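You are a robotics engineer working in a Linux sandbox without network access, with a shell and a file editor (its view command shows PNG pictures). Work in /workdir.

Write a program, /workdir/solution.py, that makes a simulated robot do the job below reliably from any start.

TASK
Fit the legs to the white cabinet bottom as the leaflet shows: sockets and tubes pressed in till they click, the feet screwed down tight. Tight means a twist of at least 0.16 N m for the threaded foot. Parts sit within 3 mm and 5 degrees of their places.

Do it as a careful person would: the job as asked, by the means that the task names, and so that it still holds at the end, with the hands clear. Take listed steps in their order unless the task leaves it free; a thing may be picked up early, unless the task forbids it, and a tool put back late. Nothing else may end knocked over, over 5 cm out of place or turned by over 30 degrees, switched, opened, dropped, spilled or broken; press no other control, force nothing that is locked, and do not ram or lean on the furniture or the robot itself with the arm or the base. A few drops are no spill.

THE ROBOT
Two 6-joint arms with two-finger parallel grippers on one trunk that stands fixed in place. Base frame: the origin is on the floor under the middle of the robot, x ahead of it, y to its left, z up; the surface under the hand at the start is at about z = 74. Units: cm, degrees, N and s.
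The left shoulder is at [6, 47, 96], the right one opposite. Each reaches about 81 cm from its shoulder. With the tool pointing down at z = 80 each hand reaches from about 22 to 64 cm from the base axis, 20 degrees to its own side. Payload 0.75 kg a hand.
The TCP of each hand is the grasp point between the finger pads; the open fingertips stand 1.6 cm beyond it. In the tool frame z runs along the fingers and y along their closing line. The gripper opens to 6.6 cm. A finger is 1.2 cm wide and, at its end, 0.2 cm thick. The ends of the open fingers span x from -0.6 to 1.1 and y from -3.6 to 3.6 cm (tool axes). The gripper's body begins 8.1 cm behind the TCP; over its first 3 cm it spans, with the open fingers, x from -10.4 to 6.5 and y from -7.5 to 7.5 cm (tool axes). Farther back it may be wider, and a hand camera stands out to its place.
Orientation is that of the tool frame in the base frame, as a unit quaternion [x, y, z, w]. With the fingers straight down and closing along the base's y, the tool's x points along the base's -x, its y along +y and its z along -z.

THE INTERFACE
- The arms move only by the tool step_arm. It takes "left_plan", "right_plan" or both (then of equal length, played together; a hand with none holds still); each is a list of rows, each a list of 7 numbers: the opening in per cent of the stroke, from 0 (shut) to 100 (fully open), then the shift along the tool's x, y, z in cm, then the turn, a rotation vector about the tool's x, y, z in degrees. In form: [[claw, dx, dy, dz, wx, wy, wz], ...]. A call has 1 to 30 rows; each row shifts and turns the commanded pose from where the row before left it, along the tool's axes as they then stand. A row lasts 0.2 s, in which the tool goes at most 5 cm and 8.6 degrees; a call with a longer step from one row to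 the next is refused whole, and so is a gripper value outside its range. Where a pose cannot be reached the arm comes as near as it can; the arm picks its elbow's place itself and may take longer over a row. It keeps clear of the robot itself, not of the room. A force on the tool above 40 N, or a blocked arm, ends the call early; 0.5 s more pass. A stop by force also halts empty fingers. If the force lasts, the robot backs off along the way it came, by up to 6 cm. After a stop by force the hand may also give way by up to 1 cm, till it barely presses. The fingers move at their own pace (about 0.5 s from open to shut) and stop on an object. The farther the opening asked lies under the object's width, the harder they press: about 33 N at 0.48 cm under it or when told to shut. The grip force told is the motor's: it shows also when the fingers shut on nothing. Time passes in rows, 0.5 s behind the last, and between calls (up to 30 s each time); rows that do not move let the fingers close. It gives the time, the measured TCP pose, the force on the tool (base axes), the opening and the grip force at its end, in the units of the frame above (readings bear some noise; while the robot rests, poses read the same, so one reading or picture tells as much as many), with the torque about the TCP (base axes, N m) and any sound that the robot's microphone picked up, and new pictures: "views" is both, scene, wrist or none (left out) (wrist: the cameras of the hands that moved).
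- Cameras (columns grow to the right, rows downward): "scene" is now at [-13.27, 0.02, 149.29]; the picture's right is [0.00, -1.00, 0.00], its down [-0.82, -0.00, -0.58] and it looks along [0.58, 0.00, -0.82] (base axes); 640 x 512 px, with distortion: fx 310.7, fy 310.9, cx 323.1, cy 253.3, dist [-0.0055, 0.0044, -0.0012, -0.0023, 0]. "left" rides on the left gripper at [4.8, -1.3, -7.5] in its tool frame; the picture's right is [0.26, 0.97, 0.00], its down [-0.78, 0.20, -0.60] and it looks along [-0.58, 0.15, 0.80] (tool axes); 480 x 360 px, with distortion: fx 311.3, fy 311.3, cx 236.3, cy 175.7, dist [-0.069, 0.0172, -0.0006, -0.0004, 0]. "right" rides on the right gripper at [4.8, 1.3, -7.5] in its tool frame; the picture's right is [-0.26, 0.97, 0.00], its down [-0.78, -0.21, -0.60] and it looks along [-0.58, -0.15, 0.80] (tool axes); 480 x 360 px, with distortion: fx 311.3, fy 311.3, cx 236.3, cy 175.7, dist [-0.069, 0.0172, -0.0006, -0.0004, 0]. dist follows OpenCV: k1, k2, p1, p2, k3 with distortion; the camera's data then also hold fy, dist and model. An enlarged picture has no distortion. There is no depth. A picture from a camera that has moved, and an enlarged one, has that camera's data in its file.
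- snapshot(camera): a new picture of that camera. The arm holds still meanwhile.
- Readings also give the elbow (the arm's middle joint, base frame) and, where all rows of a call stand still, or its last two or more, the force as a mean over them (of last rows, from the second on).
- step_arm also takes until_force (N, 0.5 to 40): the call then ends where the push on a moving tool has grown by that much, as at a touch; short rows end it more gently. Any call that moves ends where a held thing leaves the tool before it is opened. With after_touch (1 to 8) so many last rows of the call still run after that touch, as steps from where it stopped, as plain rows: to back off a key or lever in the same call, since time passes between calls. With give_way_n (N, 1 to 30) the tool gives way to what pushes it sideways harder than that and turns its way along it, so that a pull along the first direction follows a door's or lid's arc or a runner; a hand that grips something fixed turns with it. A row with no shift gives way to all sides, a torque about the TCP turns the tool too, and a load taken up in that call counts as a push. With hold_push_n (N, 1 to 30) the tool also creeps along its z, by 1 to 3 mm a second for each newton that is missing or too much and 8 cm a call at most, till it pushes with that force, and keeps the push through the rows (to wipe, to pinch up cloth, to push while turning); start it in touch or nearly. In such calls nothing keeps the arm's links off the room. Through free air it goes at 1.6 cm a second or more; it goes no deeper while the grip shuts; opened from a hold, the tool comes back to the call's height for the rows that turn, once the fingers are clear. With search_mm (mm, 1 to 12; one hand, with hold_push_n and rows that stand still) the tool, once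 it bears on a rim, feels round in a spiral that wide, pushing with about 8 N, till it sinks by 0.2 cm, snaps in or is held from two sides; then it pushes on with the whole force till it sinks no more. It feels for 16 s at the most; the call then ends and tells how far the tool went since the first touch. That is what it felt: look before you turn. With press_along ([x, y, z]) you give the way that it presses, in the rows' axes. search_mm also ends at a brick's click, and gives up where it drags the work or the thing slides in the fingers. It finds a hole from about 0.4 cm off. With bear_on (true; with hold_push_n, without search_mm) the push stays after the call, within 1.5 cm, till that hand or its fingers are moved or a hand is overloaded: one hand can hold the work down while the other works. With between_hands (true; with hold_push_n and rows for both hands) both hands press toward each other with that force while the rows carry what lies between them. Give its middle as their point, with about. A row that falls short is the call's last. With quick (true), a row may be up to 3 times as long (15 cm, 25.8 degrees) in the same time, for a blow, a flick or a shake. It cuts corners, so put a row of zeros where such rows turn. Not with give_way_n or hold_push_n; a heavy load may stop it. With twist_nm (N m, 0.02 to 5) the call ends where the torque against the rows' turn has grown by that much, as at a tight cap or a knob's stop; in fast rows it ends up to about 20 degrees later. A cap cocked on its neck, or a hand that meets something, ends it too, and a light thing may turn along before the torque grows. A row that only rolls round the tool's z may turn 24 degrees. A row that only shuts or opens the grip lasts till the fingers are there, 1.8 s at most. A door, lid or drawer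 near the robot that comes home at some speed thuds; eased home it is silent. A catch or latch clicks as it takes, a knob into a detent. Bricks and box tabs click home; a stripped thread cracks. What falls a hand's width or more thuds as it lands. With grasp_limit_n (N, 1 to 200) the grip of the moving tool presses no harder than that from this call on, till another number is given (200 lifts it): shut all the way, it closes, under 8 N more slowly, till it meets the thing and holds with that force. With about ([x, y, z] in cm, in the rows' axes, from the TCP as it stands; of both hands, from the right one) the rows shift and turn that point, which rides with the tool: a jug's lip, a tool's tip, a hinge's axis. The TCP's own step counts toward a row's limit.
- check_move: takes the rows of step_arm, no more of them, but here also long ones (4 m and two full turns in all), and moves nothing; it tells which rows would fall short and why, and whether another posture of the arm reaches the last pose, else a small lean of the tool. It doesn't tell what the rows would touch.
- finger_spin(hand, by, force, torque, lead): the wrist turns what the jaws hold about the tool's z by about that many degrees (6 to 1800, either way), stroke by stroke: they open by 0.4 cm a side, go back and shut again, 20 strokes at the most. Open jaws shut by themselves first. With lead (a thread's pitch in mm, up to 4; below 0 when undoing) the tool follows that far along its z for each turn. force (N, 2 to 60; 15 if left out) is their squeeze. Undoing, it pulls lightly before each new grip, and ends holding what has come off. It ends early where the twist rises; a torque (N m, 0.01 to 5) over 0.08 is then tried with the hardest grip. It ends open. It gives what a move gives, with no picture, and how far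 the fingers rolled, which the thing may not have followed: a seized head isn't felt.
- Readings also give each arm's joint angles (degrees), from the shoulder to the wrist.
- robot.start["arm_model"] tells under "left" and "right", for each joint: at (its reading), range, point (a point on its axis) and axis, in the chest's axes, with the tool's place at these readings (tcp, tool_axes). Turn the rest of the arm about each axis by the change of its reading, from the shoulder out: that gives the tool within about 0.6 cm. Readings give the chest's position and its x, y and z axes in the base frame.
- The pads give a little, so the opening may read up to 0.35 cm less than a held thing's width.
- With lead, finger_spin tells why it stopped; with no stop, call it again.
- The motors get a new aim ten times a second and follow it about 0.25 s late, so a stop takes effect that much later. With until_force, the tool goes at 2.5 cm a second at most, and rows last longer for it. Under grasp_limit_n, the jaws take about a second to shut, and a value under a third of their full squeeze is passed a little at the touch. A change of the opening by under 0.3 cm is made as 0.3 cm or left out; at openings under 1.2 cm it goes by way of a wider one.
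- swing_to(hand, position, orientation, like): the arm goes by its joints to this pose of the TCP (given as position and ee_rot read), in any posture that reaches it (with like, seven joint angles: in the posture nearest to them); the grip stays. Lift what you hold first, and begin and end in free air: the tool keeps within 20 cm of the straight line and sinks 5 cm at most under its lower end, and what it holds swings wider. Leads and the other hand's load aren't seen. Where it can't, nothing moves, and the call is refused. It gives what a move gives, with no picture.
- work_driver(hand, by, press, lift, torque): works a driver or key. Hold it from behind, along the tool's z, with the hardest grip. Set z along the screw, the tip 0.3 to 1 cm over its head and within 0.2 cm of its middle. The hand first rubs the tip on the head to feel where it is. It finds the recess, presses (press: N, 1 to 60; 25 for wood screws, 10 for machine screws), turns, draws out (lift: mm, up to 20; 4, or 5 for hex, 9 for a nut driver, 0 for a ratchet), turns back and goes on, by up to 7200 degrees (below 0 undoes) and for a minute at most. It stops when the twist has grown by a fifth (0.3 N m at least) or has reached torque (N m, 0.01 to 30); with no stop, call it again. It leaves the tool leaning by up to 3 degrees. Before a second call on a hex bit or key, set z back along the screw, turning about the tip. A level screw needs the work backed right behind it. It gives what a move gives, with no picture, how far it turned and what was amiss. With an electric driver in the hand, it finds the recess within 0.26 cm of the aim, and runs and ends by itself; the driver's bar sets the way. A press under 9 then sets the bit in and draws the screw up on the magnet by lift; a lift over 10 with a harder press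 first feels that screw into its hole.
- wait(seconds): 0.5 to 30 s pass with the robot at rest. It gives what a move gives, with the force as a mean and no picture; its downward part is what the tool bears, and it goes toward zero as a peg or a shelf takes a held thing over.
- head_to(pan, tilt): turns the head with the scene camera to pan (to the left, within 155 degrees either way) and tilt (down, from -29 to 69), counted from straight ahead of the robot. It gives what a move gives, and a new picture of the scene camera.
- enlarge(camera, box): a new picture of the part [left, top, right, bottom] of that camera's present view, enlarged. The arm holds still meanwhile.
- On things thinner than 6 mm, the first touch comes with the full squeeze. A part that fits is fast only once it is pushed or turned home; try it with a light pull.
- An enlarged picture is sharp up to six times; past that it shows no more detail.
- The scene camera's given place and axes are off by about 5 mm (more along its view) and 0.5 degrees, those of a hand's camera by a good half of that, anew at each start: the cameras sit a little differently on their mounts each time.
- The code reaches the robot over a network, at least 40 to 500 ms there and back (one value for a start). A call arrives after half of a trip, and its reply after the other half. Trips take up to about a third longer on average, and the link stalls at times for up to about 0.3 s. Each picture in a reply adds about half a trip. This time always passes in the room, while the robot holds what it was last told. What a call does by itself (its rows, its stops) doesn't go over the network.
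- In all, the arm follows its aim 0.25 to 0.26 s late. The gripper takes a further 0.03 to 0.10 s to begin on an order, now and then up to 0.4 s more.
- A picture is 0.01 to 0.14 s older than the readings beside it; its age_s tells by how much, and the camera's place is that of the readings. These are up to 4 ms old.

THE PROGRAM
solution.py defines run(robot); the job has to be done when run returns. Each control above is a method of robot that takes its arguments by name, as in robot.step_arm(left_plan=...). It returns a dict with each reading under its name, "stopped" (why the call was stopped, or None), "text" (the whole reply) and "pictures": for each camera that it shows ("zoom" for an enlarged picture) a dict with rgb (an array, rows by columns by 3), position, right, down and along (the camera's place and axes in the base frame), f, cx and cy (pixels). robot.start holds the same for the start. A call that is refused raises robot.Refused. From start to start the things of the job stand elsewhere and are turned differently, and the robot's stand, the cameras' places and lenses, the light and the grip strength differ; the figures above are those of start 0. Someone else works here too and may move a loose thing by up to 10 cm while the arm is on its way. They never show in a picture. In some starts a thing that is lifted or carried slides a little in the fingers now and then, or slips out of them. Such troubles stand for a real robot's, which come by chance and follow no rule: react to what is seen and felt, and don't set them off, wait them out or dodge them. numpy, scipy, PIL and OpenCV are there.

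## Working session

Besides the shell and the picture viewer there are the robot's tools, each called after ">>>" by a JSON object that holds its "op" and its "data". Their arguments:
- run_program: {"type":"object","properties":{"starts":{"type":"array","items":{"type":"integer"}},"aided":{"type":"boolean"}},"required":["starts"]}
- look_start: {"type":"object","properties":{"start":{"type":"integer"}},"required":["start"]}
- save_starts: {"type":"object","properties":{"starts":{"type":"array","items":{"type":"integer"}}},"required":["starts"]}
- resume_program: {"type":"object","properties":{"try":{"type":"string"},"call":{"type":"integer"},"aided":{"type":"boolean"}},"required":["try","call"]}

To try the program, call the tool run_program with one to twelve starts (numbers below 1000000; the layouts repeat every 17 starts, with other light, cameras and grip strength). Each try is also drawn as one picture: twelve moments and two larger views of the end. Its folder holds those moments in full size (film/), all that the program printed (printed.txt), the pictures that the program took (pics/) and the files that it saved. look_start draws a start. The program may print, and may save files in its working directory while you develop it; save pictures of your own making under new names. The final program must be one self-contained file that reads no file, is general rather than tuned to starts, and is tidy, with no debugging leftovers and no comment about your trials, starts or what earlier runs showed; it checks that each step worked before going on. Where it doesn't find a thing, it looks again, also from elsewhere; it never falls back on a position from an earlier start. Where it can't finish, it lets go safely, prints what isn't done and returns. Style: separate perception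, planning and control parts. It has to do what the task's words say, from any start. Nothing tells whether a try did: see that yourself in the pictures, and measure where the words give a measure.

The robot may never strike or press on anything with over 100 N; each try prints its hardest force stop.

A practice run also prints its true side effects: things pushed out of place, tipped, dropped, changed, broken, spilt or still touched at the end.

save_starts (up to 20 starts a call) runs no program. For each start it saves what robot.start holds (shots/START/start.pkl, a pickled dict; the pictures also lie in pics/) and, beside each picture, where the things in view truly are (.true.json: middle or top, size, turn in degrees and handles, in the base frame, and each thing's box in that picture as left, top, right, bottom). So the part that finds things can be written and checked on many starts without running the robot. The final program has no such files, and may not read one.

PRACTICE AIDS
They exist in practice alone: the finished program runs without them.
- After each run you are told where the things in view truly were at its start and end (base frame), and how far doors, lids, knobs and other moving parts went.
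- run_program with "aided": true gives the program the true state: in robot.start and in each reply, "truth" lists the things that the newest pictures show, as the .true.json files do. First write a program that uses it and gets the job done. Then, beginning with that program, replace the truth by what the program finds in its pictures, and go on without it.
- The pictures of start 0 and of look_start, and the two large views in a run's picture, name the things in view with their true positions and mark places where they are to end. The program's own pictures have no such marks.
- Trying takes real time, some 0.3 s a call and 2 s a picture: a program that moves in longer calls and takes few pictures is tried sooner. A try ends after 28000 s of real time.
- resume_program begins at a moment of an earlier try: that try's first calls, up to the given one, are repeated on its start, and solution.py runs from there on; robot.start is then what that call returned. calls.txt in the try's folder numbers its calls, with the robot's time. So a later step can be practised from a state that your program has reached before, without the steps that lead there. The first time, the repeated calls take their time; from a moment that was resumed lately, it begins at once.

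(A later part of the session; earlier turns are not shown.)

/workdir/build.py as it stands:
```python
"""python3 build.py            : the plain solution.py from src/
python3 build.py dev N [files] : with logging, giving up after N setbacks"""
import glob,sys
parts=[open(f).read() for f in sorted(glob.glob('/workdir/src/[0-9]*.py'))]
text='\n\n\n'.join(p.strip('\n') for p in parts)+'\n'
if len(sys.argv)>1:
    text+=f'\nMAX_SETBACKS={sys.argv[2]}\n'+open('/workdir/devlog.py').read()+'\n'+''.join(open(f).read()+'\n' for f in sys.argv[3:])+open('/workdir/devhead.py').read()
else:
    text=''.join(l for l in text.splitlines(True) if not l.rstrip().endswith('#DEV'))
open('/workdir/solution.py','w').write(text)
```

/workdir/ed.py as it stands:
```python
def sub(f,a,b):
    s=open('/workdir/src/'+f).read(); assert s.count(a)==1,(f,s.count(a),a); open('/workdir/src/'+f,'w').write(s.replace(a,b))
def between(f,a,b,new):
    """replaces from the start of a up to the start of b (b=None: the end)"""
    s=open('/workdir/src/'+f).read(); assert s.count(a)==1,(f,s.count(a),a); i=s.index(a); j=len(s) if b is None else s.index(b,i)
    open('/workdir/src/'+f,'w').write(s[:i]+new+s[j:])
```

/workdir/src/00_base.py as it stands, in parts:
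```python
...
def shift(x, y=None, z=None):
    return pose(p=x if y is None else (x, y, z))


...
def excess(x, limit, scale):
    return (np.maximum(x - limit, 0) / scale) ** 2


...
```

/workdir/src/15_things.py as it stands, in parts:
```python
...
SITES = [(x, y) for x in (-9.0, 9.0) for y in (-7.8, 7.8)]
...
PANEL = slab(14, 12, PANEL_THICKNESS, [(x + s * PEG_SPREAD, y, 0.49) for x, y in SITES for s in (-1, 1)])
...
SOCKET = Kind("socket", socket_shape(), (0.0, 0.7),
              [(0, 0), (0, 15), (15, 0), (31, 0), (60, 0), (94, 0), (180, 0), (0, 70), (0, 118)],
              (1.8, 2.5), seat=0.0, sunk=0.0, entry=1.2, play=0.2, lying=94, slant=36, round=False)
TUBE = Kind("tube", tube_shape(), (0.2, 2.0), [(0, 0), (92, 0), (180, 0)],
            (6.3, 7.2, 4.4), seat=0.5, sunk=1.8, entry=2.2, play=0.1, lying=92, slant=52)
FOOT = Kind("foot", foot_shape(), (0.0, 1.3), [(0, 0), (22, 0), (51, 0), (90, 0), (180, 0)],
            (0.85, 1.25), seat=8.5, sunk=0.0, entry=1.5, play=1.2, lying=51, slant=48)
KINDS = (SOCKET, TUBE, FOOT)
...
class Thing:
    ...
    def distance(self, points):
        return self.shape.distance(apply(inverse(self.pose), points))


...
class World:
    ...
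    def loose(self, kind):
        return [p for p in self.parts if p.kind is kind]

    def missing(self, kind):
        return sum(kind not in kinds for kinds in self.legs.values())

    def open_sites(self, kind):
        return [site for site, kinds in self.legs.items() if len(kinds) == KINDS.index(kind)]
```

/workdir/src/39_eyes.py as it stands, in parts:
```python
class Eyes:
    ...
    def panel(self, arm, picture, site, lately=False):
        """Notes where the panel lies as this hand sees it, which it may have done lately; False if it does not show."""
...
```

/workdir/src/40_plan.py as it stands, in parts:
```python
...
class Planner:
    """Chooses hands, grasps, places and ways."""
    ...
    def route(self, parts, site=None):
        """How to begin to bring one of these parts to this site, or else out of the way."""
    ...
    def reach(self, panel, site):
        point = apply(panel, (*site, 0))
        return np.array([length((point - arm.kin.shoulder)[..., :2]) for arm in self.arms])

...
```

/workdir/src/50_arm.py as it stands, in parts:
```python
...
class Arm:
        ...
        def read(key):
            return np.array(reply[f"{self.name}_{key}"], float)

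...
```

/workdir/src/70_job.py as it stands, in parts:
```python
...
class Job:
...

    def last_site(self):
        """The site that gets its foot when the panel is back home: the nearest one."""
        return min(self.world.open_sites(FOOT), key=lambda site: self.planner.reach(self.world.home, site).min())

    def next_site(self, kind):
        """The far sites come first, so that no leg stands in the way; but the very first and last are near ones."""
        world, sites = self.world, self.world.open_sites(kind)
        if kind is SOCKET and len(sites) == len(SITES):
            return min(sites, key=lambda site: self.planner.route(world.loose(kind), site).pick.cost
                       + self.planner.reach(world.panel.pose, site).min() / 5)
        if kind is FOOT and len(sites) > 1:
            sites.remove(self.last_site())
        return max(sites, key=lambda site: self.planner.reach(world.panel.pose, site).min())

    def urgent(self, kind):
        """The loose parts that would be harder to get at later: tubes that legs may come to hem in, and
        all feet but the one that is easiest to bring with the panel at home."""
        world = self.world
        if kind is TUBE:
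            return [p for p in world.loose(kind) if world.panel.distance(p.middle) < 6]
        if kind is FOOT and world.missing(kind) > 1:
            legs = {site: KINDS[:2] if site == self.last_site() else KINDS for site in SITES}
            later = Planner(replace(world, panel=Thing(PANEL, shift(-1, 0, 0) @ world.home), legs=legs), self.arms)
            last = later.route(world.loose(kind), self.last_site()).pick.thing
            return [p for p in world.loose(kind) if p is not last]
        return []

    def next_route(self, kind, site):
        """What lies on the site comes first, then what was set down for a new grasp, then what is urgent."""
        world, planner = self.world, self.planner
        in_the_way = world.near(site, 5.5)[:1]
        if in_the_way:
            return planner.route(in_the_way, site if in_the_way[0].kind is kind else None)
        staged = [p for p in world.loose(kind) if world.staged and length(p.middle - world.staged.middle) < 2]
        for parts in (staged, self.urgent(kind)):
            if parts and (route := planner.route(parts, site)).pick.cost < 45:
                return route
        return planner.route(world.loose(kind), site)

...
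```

```bash
cd /workdir && cat > e1.py <<'EOF'
from ed import *
between('70_job.py','    def last_site(self):','    def next_route(self, kind, site):','''    def next_site(self, kind):
        """The far sites come first, so that no leg stands in the way; but the very first is a near one."""
        world, sites = self.world, self.world.open_sites(kind)
        if kind is SOCKET and len(sites) == len(SITES):
            return min(sites, key=lambda site: self.planner.route(world.loose(kind), site).pick.cost
                       + self.planner.reach(world.panel.pose, site).min() / 5)
        if kind is FOOT and len(sites) > 1:
            sites.remove(self.planner.last_foot()[0])
        return max(sites, key=lambda site: self.planner.reach(world.panel.pose, site).min())

    def urgent(self, kind):
        """The loose parts that would be harder to get at later."""
        world = self.world
        if kind is TUBE:
            return [p for p in world.loose(kind) if world.panel.distance(p.middle) < 6]
        if kind is FOOT and world.missing(kind) > 1:
            last = self.planner.last_foot()[1]
            return [p for p in world.loose(kind) if p is not last]
        return []

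''')
s=open('src/40_plan.py').read()
s+='''
    def last_foot(self):
        """The site and the foot that are best left till the panel is back home."""
        world, options = self.world, []
        for site in world.open_sites(FOOT):
            legs = {other: KINDS[:2] if other == site else KINDS for other in SITES}
            later = Planner(replace(world, panel=Thing(PANEL, shift(-1, 0, 0) @ world.home), legs=legs), self.arms)
            pick = later.route(world.loose(FOOT), site).pick
            options.append((min(pick.cost, 60) + excess(self.reach(world.home, site).min(), 50, 2.5), site, pick.thing))
        return min(options, key=lambda option: option[0])[1:]
'''
open('src/40_plan.py','w').write(s)
EOF
python3 e1.py; grep -n "def excess" -A4 src/00_base.py; (python3 t2.py 19 30 33 29 17 18 20 21 22 > /tmp/t2a.txt & python3 t2.py 23 24 25 26 27 28 31 32 > /tmp/t2b.txt; wait; cat /tmp/t2a.txt /tmp/t2b.txt); python3 build.py dev 10
```

```text
103:def excess(x, limit, scale):
104-    return (np.maximum(x - limit, 0) / scale) ** 2
105-
106-
107-class Kinematics:
2 35 l0 drag[-10.   4.   0.] [60, 50, 49, 36] 0s l1 l0 l1 l0 r0 l24Ll12 r28nLl12Ul0 r6[115,8] r11Ur1[305,0] r10Ul2[310,0] home[-1.  0.  0.]r39Ll16Ul2[310,0]
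13 5 l0 drag[-8. -2.  8.] [60, 52, 46, 36] 0s l1 l0 l1 l0 r0 r7Ul0 l16Ul0 r2[115,8] r2[305,0] r11Ul1[300,0] home[-1.  0.  0.]l3[310,0]
16 8 l0 drag[-13.   0.   0.] [53, 59, 40, 50] 0s l4 l5 l9Ul0 R1.2r26nLr12Ur0 l0 r0 R1.7l17Ul0 r2[135,8] r10Ul0[310,0] r6[310,0] home[-2.  0.  0.]r0[310,0]
12 8 l1 drag[-9.  0.  0.] [50, 38, 62, 53] 0s l3 l7Ur0 l11Ur0 l26nLr12 l1 R2.0r15Ur0 r18Ur0 r5[100,16] r10[305,0] r12Lr3[310,0] home[-1.  0.  0.]r0[310,0]
0 6 l0 drag[-10.   0.   0.] [56, 46, 57, 47] 0s l0 l7Ur0 l3 r25Ll12Ul0 r0 l0 l2 r8Ul1[310,0] r2[310,0] r4[310,0] home[-1.  0.  0.]r0[310,0]
1 9 l0 drag[-9.  0.  8.] [52, 39, 56, 49] 0s l0 l7Ur0 l8 R1.2l17nUl0 R0.8r22nUr0 r22Ll11Ul0 l26Lr14Ur0 r3[305,0] r2[310,0] r2[310,0] home[-1.  0.  0.]r0[310,0]
3 8 l0 drag[-6.  0.  0.] [46, 43, 57, 54] 0s l6 l1 l8Ur0 r0 l0 R1.7l24nUl0 R1.2r28nLr13Ul0 r3[310,0] r8[310,0] r10[310,0] home[-1.  0.  0.]r0[310,0]
4 6 l0 drag[-9.  0.  0.] [52, 40, 57, 48] 0s l0 r2 l8 r18nUl0 R1.0r26nLr12Ur0 l11 R1.8l19nUr0 r3[305,0] r2[310,0] r9[310,0] home[-1.  0.  0.]r2[310,0]
5 9 l1 drag[-10.   0.   0.] [60, 49, 62, 50] 0s l2 l9Ur1 l9Ur0 R0.5r28nUl2 r1 l2 l16Ur0 r10Ul2[110,16] r2[140,16] r5[305,0] home[-1.  0.  0.]r0[310,0]
6 9 l2 drag[-6. -3.  8.] [66, 58, 53, 43] 0s l16Ur6 l14Ur1 l18Ur0 r4 l9Ur2 r24nLr12 R1.2l26nLr12 r7[55,25] r3[185,8] r2[300,0] home[-1.  0.  0.]r0[305,0]
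7 6 r1 drag[-9. -2.  8.] [47, 34, 58, 48] 0s l1 l1 l7Ur0 R0.5l21nUl1 R1.0r23nUr0 l7Ur0 R1.0r18Ur0 r3[310,0] r5[305,0] r10[310,0] home[-1.  0.  0.]r1[310,0]
8 7 l0 drag[-10.   0.   0.] [53, 44, 53, 44] 0s l7 l0 l1 l22Lr12Ur0 r4 r20nUr0 R1.5l21Ul0 r1[310,0] r8[300,0] r10[305,0] home[-1.  0.  0.]r0[310,0]
9 7 l0 drag[-10.   4.   0.] [49, 39, 57, 48] 0s l0 l7Ur0 l6 l0 r0 r23nLl11Ul0 R1.5l34Lr13 r2[310,0] r2[310,0] r5[310,0] home[-1.  0.  0.]r2[310,0]
10 19 l0 drag[-8. -2. -8.] [52, 46, 65, 57] 0s l8 l0 l1 r23Lr14 R1.2l27nLr13Ul0 l30nLr12Ur0 r42nLl12Ul0 r6n[80,25] r10Ul1[310,0] r7[310,0] home[-1.  0. -0.]r5[310,0]
11 9 l0 drag[-10.   0.   0.] [54, 44, 53, 43] 0s r3 l1 l2 l4 l0 R2.0r27Ll14Ul0 R1.5r29nLr14Ul0 r2[310,0] r9[300,0] r19Ul1[310,0] home[-1.  0.  0.]r3[310,0]
14 5 l0 drag[0. 0. 0.] [58, 46, 63, 52] 0s l3 l8Ur0 l8 l18nUl2 r18nUr0 r1 R1.5l28nLl13 r9[80,16] r1[310,0] r2[310,0] home[-1.  0.  0.]r0[310,0]
15 9 l1 drag[-10.   0.   0.] [51, 39, 62, 53] 0s l5 l8Ur0 r26Ur0 l36nLr13 r0 r24Lr12Ur0 R1.0l29Ll14 r2[85,16] r2[310,0] r3[310,0] home[-1.  0.  0.]r0[310,0]
```

>>> {"op": "run_program", "data": {"starts": [24,29,30,23,32,33,19,17], "aided": true}}

```text
start 24: the program ran to its end; ended at 1989 s after 884 calls; force stops 0; side effects: none; picture: runs/025_start24/film.png
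truly, at the start (base frame, cm): drilled cabinet bottom middle [46.0, -10.0, 74.9], turned -90.0 degrees; leg socket middle [51.0, 35.3, 75.8], turned 153.0 degrees; leg socket middle [45.5, 15.9, 77.4], turned -90.0 degrees; leg socket middle [36.5, 34.7, 75.8], turned -23.0 degrees; leg socket middle [34.3, 7.3, 76.0], turned 12.0 degrees; leg tube middle [47.7, 8.0, 75.8], turned 170.0 degrees; leg tube middle [49.8, -28.3, 75.8], turned -166.0 degrees; leg tube middle [54.5, 16.5, 78.9], turned -90.0 degrees; leg tube middle [48.0, -53.6, 75.8], turned -2.0 degrees; threaded foot middle [36.0, -54.7, 75.5], turned -144.0 degrees; threaded foot middle [59.6, -28.2, 75.8], turned -120.0 degrees; threaded foot middle [37.0, -35.9, 76.6], turned -90.0 degrees; threaded foot middle [61.9, -49.6, 75.8], turned 9.0 degrees; foot board middle [46.0, -41.0, 75.3], turned -90.0 degrees; socket board middle [46.0, 21.0, 75.3], turned -90.0 degrees
truly, at the end (base frame, cm): drilled cabinet bottom middle [43.4, -8.8, 74.9], turned -83.0 degrees; leg socket middle [34.6, -0.7, 76.6], turned 97.0 degrees; leg socket middle [50.1, 1.1, 76.6], turned -83.0 degrees; leg socket middle [52.2, -16.8, 76.6], turned -83.0 degrees; leg socket middle [36.7, -18.6, 76.6], turned -84.0 degrees; leg tube middle [50.1, 1.1, 80.3], turned -54.0 degrees; leg tube middle [36.7, -18.6, 80.3], turned 2.0 degrees; leg tube middle [52.2, -16.8, 80.3], turned -153.0 degrees; leg tube middle [34.6, -0.7, 80.3], turned 45.0 degrees; threaded foot middle [36.7, -18.6, 84.3], turned -91.0 degrees; threaded foot middle [52.2, -16.8, 84.3], turned -5.0 degrees; threaded foot middle [50.1, 1.1, 84.3], turned -6.0 degrees; threaded foot middle [34.6, -0.7, 84.3], turned 160.0 degrees; foot board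 middle [46.0, -41.1, 75.3], turned -90.0 degrees
socket 1 is fast
socket 2 is fast
socket 3 is fast
socket 4 is fast
tube 1 is fast
the right hand did not get hold of the tube
the right hand did not get hold of the tube
the right hand did not get hold of the tube
tube 2 is fast
tube 3 is fast
tube 4 is fast
no grasp was found for the foot
foot 1 is fast
foot 2 is fast
foot 3 is fast
foot 4 is fast
all four legs are fitted
real 3853 sim 1988.3

start 29: the program ran to its end; ended at 1096 s after 473 calls; force stops 0; side effects: none; picture: runs/025_start29/film.png
truly, at the start (base frame, cm): drilled cabinet bottom middle [50.0, -10.1, 74.9], turned -91.0 degrees; leg socket middle [61.2, 34.4, 76.6], turned -78.0 degrees; leg socket middle [60.8, 8.0, 75.8], turned 180.0 degrees; leg socket middle [49.7, 35.0, 75.8], turned -169.0 degrees; leg socket middle [35.6, 25.4, 75.8], turned 89.0 degrees; leg tube middle [50.9, 7.9, 75.8], turned -6.0 degrees; leg tube middle [57.9, -55.3, 75.8], turned -177.0 degrees; leg tube middle [59.5, 16.5, 78.9], turned -90.0 degrees; leg tube middle [64.4, -52.9, 75.8], turned -155.0 degrees; threaded foot middle [50.5, -35.9, 76.6], turned -90.0 degrees; threaded foot middle [67.0, -44.8, 75.8], turned -97.0 degrees; threaded foot middle [44.1, -54.6, 75.5], turned -97.0 degrees; threaded foot middle [51.9, -28.0, 75.8], turned -106.0 degrees; foot board middle [51.0, -41.0, 75.3], turned -90.0 degrees; socket board middle [51.0, 21.0, 75.3], turned -90.0 degrees
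truly, at the end (base frame, cm): drilled cabinet bottom middle [41.4, -6.9, 74.9], turned -89.0 degrees; leg socket middle [33.4, 1.9, 76.6], turned -89.0 degrees; leg socket middle [33.8, -16.1, 76.6], turned 91.0 degrees; leg socket middle [49.4, -15.7, 76.6], turned 91.0 degrees; leg socket middle [49.0, 2.3, 76.6], turned -88.0 degrees; leg tube middle [51.0, 9.2, 75.8], turned 81.0 degrees; leg tube middle [33.4, 1.9, 80.3], turned 153.0 degrees; leg tube middle [49.0, 2.3, 80.3], turned -104.0 degrees; leg tube middle [49.4, -15.7, 80.3], turned 112.0 degrees; threaded foot middle [50.5, -35.9, 76.6], turned -90.0 degrees; threaded foot middle [67.0, -44.8, 75.8], turned -97.0 degrees; threaded foot middle [44.1, -54.6, 75.5], turned -97.0 degrees; threaded foot middle [51.9, -28.0, 75.8], turned -106.0 degrees; foot board middle [51.0, -41.0, 75.3], turned -90.0 degrees
socket 1 is fast
socket 2 is fast
socket 3 is fast
socket 4 is fast
tube 1 is fast
tube 2 is fast
tube 3 is fast
no tube can be brought to its place
no tube can be brought to its place
no tube can be brought to its place
no tube can be brought to its place
no tube can be brought to its place
no tube can be brought to its place
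no tube can be brought to its place
no tube can be brought to its place
no tube can be brought to its place
no tube can be brought to its place
no tube can be brought to its place
too many setbacks
real 2163 sim 1076.8

start 30: the program ran to its end; ended at 1419 s after 779 calls; force stops 1, the hardest at 40 N; side effects: none; picture: runs/025_start30/film.png
truly, at the start (base frame, cm): drilled cabinet bottom middle [45.4, 11.1, 74.9], turned -91.0 degrees; leg socket middle [37.5, 56.3, 75.8], turned -145.0 degrees; leg socket middle [49.4, 28.0, 77.0], turned 131.0 degrees; leg socket middle [33.6, 28.5, 76.0], turned -163.0 degrees; leg socket middle [36.9, 37.2, 77.4], turned -91.0 degrees; leg tube middle [54.5, 46.5, 78.9], turned -91.0 degrees; leg tube middle [52.6, -15.6, 78.9], turned -86.0 degrees; leg tube middle [59.4, 30.1, 75.8], turned -146.0 degrees; leg tube middle [53.3, -24.5, 78.9], turned -86.0 degrees; threaded foot middle [40.5, -34.3, 75.5], turned 147.0 degrees; threaded foot middle [44.4, -25.8, 76.6], turned -86.0 degrees; threaded foot middle [35.1, -16.3, 76.6], turned -86.0 degrees; threaded foot middle [46.2, -8.6, 75.8], turned 164.0 degrees; foot board middle [44.5, -20.7, 75.3], turned -86.0 degrees; socket board middle [45.9, 42.1, 75.3], turned -91.0 degrees
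truly, at the end (base frame, cm): drilled cabinet bottom middle [42.7, 11.5, 74.9], turned -87.0 degrees; leg socket middle [50.0, 20.9, 76.6], turned 93.0 degrees; leg socket middle [50.9, 2.9, 76.6], turned 93.0 degrees; leg socket middle [35.3, 2.2, 76.6], turned 93.0 degrees; leg socket middle [34.5, 20.2, 76.6], turned -87.0 degrees; leg tube middle [50.9, 2.9, 80.3], turned 157.0 degrees; leg tube middle [50.0, 20.9, 80.3], turned -108.0 degrees; leg tube middle [34.5, 20.2, 80.3], turned -132.0 degrees; leg tube middle [35.3, 2.2, 80.3], turned -58.0 degrees; threaded foot middle [35.3, 2.2, 84.3], turned -146.0 degrees; threaded foot middle [50.0, 20.9, 84.3], turned -4.0 degrees; threaded foot middle [34.5, 20.2, 84.3], turned 152.0 degrees; threaded foot middle [50.9, 2.9, 84.3], turned 146.0 degrees; socket board middle [45.9, 42.1, 75.3], turned -91.0 degrees
socket 1 is fast
socket 2 is fast
socket 3 is fast
socket 4 is fast
tube 1 is fast
tube 2 is fast
tube 3 is fast
tube 4 is fast
foot 1 is fast
foot 2 is fast
foot 3 is fast
foot 4 is fast
all four legs are fitted
real 2836 sim 1419.0

start 23: the program ran to its end; ended at 1635 s after 692 calls; force stops 0; side effects: legs tube1 on the floor; picture: runs/025_start23/film.png
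truly, at the start (base frame, cm): drilled cabinet bottom middle [54.4, -9.8, 74.9], turned -4.0 degrees; leg socket middle [58.6, 41.9, 76.3], turned 1.0 degrees; leg socket middle [60.6, 12.3, 75.8], turned 4.0 degrees; leg socket middle [44.4, 38.8, 75.8], turned 1.0 degrees; leg socket middle [67.7, 11.4, 75.8], turned 137.0 degrees; leg tube middle [46.2, 13.3, 75.9], turned -70.0 degrees; leg tube middle [59.8, -48.9, 75.8], turned -9.0 degrees; leg tube middle [64.5, 21.5, 78.9], turned -90.0 degrees; leg tube middle [64.5, -40.5, 78.9], turned -90.0 degrees; threaded foot middle [55.5, -30.9, 76.6], turned -90.0 degrees; threaded foot middle [55.5, -41.1, 76.6], turned -90.0 degrees; threaded foot middle [43.0, -48.6, 75.5], turned 65.0 degrees; threaded foot middle [47.0, -41.1, 76.6], turned -90.0 degrees; foot board middle [56.0, -36.0, 75.3], turned -90.0 degrees
truly, at the end (base frame, cm): drilled cabinet bottom middle [47.4, -15.7, 74.9], turned 2.0 degrees; leg socket middle [56.7, -23.1, 76.6], turned -179.0 degrees; leg socket middle [56.1, -7.6, 76.6], turned 2.0 degrees; leg socket middle [38.1, -8.2, 76.6], turned -178.0 degrees; leg socket middle [38.7, -23.8, 76.6], turned 1.0 degrees; leg tube middle [38.1, -8.2, 80.3], turned 145.0 degrees; leg tube middle [56.7, -23.1, 80.3], turned -145.0 degrees; leg tube middle [56.1, -7.6, 80.3], turned -43.0 degrees; threaded foot middle [56.0, -33.6, 76.6], turned -92.0 degrees; threaded foot middle [56.0, -43.8, 76.6], turned -94.0 degrees; threaded foot middle [44.1, -58.8, 75.5], turned 49.0 degrees; threaded foot middle [47.4, -43.8, 76.6], turned -90.0 degrees; foot board middle [56.5, -38.6, 75.3], turned -91.0 degrees
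socket 1 is fast
socket 2 is fast
socket 3 is fast
socket 4 is fast
tube 1 is fast
tube 2 is fast
tube 3 is fast
no loose tube is seen
no loose tube is seen
no loose tube is seen
no loose tube is seen
the tube is not in its place
not done: 1 x tube, 4 x foot
real 2773 sim 1632.9

start 32: the program ran to its end; ended at 1933 s after 1052 calls; force stops 1, the hardest at 40 N; side effects: none; picture: runs/025_start32/film.png
truly, at the start (base frame, cm): drilled cabinet bottom middle [51.0, -10.0, 74.9], turned -90.0 degrees; leg socket middle [49.0, 35.0, 75.8], turned -157.0 degrees; leg socket middle [50.5, 15.9, 77.4], turned -90.0 degrees; leg socket middle [36.7, 33.8, 75.8], turned 29.0 degrees; leg socket middle [43.9, 6.0, 76.3], turned 1.0 degrees; leg tube middle [60.9, 33.9, 75.8], turned -6.0 degrees; leg tube middle [64.0, -28.7, 75.8], turned 81.0 degrees; leg tube middle [57.5, 8.0, 75.8], turned -68.0 degrees; leg tube middle [59.5, -45.5, 78.9], turned -90.0 degrees; threaded foot middle [56.6, -54.2, 75.5], turned 2.0 degrees; threaded foot middle [50.5, -46.1, 76.6], turned -90.0 degrees; threaded foot middle [51.4, -29.0, 75.8], turned -143.0 degrees; threaded foot middle [35.7, -48.4, 75.8], turned -106.0 degrees; foot board middle [51.0, -41.0, 75.3], turned -90.0 degrees; socket board middle [51.0, 21.0, 75.3], turned -90.0 degrees
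truly, at the end (base frame, cm): drilled cabinet bottom middle [48.4, -9.3, 74.9], turned -89.0 degrees; leg socket middle [56.1, -0.2, 76.6], turned 91.0 degrees; leg socket middle [40.5, -0.4, 76.6], turned -89.0 degrees; leg socket middle [56.4, -18.2, 76.6], turned -89.0 degrees; leg socket middle [40.8, -18.4, 76.6], turned 91.0 degrees; leg tube middle [40.8, -18.4, 80.3], turned 154.0 degrees; leg tube middle [40.5, -0.4, 80.3], turned -53.0 degrees; leg tube middle [56.1, -0.2, 80.3], turned -129.0 degrees; leg tube middle [56.4, -18.2, 80.3], turned -70.0 degrees; threaded foot middle [40.8, -18.4, 84.3], turned 42.0 degrees; threaded foot middle [56.4, -18.2, 84.3], turned -55.0 degrees; threaded foot middle [56.1, -0.2, 84.3], turned -41.0 degrees; threaded foot middle [40.5, -0.4, 84.3], turned -152.0 degrees; foot board middle [51.0, -41.0, 75.3], turned -90.0 degrees
socket 1 is fast
socket 2 is fast
socket 3 is fast
socket 4 is fast
tube 1 is fast
tube 2 is fast
tube 3 is fast
tube 4 is fast
the foot did not go in
the foot cannot be put in as it is held
no grasp was found for the foot
foot 1 is fast
foot 2 is fast
the foot is not in its place
foot 3 is fast
foot 4 is fast
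all four legs are fitted
real 3881 sim 1932.5

start 33: the program ran to its end; ended at 1634 s after 821 calls; force stops 0; side effects: none; picture: runs/025_start33/film.png
truly, at the start (base frame, cm): drilled cabinet bottom middle [50.5, 5.3, 74.9], turned 177.0 degrees; leg socket middle [57.6, 48.2, 76.0], turned -166.0 degrees; leg socket middle [47.5, 27.6, 77.4], turned -76.0 degrees; leg socket middle [31.5, 43.4, 75.8], turned -87.0 degrees; leg socket middle [61.3, 22.5, 75.8], turned -149.0 degrees; leg tube middle [54.0, 39.0, 78.9], turned -76.0 degrees; leg tube middle [44.5, -11.8, 75.8], turned 78.0 degrees; leg tube middle [42.2, 44.8, 75.8], turned -4.0 degrees; leg tube middle [57.0, -29.0, 78.9], turned -91.0 degrees; threaded foot middle [48.4, -37.0, 75.5], turned 20.0 degrees; threaded foot middle [57.6, -19.6, 76.6], turned -152.0 degrees; threaded foot middle [39.7, -19.0, 76.6], turned -91.0 degrees; threaded foot middle [40.9, -37.2, 75.8], turned 136.0 degrees; foot board middle [48.6, -24.3, 75.3], turned -91.0 degrees; socket board middle [46.8, 32.6, 75.3], turned -76.0 degrees
truly, at the end (base frame, cm): drilled cabinet bottom middle [48.1, 6.1, 74.9], turned 179.0 degrees; leg socket middle [39.2, 14.0, 76.6], turned 179.0 degrees; leg socket middle [57.0, -1.9, 76.6], turned 179.0 degrees; leg socket middle [39.0, -1.6, 76.6], turned -1.0 degrees; leg socket middle [57.2, 13.7, 76.6], turned -1.0 degrees; leg tube middle [57.2, 13.7, 80.3], turned -122.0 degrees; leg tube middle [39.2, 14.0, 80.3], turned 37.0 degrees; leg tube middle [39.0, -1.6, 80.3], turned 39.0 degrees; leg tube middle [57.0, -1.9, 80.3], turned -128.0 degrees; threaded foot middle [39.0, -1.6, 84.3], turned 85.0 degrees; threaded foot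 middle [39.2, 14.0, 84.3], turned -67.0 degrees; threaded foot middle [57.2, 13.7, 84.3], turned -65.0 degrees; threaded foot middle [57.0, -1.9, 84.3], turned -132.0 degrees; socket board middle [46.8, 32.7, 75.3], turned -76.0 degrees
socket 1 is fast
socket 2 is fast
socket 3 is fast
socket 4 is fast
tube 1 is fast
tube 2 is fast
tube 3 is fast
tube 4 is fast
foot 1 is fast
foot 2 is fast
foot 3 is fast
foot 4 is fast
all four legs are fitted
real 3229 sim 1633.3

start 19: the program ran to its end; ended at 1697 s after 898 calls; force stops 0; side effects: none; picture: runs/025_start19/film.png
truly, at the start (base frame, cm): drilled cabinet bottom middle [51.0, 10.0, 74.9], turned -90.0 degrees; leg socket middle [56.5, 55.9, 75.8], turned 65.0 degrees; leg socket middle [50.5, 35.9, 77.4], turned -90.0 degrees; leg socket middle [42.0, 46.1, 77.4], turned -90.0 degrees; leg socket middle [44.6, 54.2, 76.0], turned 6.0 degrees; leg tube middle [59.5, 45.5, 78.9], turned -90.0 degrees; leg tube middle [48.6, -8.1, 75.8], turned 0.0 degrees; leg tube middle [63.3, 28.2, 75.8], turned -14.0 degrees; leg tube middle [59.5, -25.5, 78.9], turned -90.0 degrees; threaded foot middle [51.9, -33.6, 75.5], turned 89.0 degrees; threaded foot middle [58.6, -34.3, 75.5], turned 173.0 degrees; threaded foot middle [60.0, -9.0, 75.8], turned -122.0 degrees; threaded foot middle [42.0, -26.1, 76.6], turned -90.0 degrees; foot board middle [51.0, -21.0, 75.3], turned -90.0 degrees; socket board middle [51.0, 41.0, 75.3], turned -90.0 degrees
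truly, at the end (base frame, cm): drilled cabinet bottom middle [49.6, 10.0, 74.9], turned -91.0 degrees; leg socket middle [57.5, 19.0, 76.6], turned -90.0 degrees; leg socket middle [57.3, 1.0, 76.6], turned -91.0 degrees; leg socket middle [41.9, 19.1, 76.6], turned -91.0 degrees; leg socket middle [41.7, 1.1, 76.6], turned -91.0 degrees; leg tube middle [57.3, 1.0, 80.3], turned -164.0 degrees; leg tube middle [41.9, 19.1, 80.3], turned 4.0 degrees; leg tube middle [57.5, 19.0, 80.3], turned -71.0 degrees; leg tube middle [41.7, 1.1, 80.3], turned -100.0 degrees; threaded foot middle [57.3, 1.0, 84.3], turned -56.0 degrees; threaded foot middle [57.5, 19.0, 84.3], turned -147.0 degrees; threaded foot middle [41.9, 19.1, 84.3], turned -104.0 degrees; threaded foot middle [41.7, 1.1, 84.3], turned -61.0 degrees; socket board middle [51.0, 41.0, 75.3], turned -90.0 degrees
socket 1 is fast
socket 2 is fast
socket 3 is fast
socket 4 is fast
tube 1 is fast
tube 2 is fast
tube 3 is fast
the tube slipped out of the right hand
tube 4 is fast
foot 1 is fast
foot 2 is fast
foot 3 is fast
foot 4 is fast
all four legs are fitted
real 3273 sim 1696.0

start 17: the program ran to its end; ended at 1655 s after 886 calls; force stops 1, the hardest at 40 N; side effects: none; picture: runs/025_start17/film.png
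truly, at the start (base frame, cm): drilled cabinet bottom middle [51.0, 0.0, 74.9], turned -90.0 degrees; leg socket middle [50.4, 44.3, 76.6], turned -75.0 degrees; leg socket middle [50.5, 25.9, 77.4], turned -90.0 degrees; leg socket middle [63.3, 44.5, 76.0], turned -16.0 degrees; leg socket middle [49.6, 17.8, 75.8], turned 26.0 degrees; leg tube middle [59.5, 35.5, 78.9], turned -90.0 degrees; leg tube middle [59.4, -24.9, 78.9], turned -88.0 degrees; leg tube middle [59.5, 26.5, 78.9], turned -90.0 degrees; leg tube middle [51.9, -16.0, 75.8], turned 93.0 degrees; threaded foot middle [50.4, -24.6, 76.6], turned -88.0 degrees; threaded foot middle [46.9, -42.9, 75.5], turned 140.0 degrees; threaded foot middle [41.9, -24.8, 76.6], turned -88.0 degrees; threaded foot middle [55.4, -42.3, 75.5], turned 112.0 degrees; foot board middle [51.1, -29.6, 75.3], turned -88.0 degrees; socket board middle [51.0, 31.0, 75.3], turned -90.0 degrees
truly, at the end (base frame, cm): drilled cabinet bottom middle [48.2, -0.5, 74.9], turned -96.0 degrees; leg socket middle [55.0, -10.3, 76.6], turned -96.0 degrees; leg socket middle [41.3, 9.2, 76.6], turned 84.0 degrees; leg socket middle [56.8, 7.7, 76.6], turned 84.0 degrees; leg socket middle [39.5, -8.7, 76.6], turned -96.0 degrees; leg tube middle [56.8, 7.7, 80.3], turned -171.0 degrees; leg tube middle [39.5, -8.7, 80.3], turned -58.0 degrees; leg tube middle [41.3, 9.2, 80.3], turned -115.0 degrees; leg tube middle [55.0, -10.3, 80.3], turned 67.0 degrees; threaded foot middle [56.8, 7.7, 84.3], turned -58.0 degrees; threaded foot middle [39.5, -8.7, 84.3], turned -177.0 degrees; threaded foot middle [41.3, 9.2, 84.3], turned 16.0 degrees; threaded foot middle [55.0, -10.3, 84.3], turned -169.0 degrees; socket board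 middle [51.0, 31.0, 75.3], turned -90.0 degrees
socket 1 is fast
the socket cannot be put in as it is held
socket 2 is fast
socket 3 is fast
socket 4 is fast
tube 1 is fast
tube 2 is fast
tube 3 is fast
tube 4 is fast
foot 1 is fast
foot 2 is fast
foot 3 is fast
foot 4 is fast
all four legs are fitted
real 3305 sim 1654.2
```

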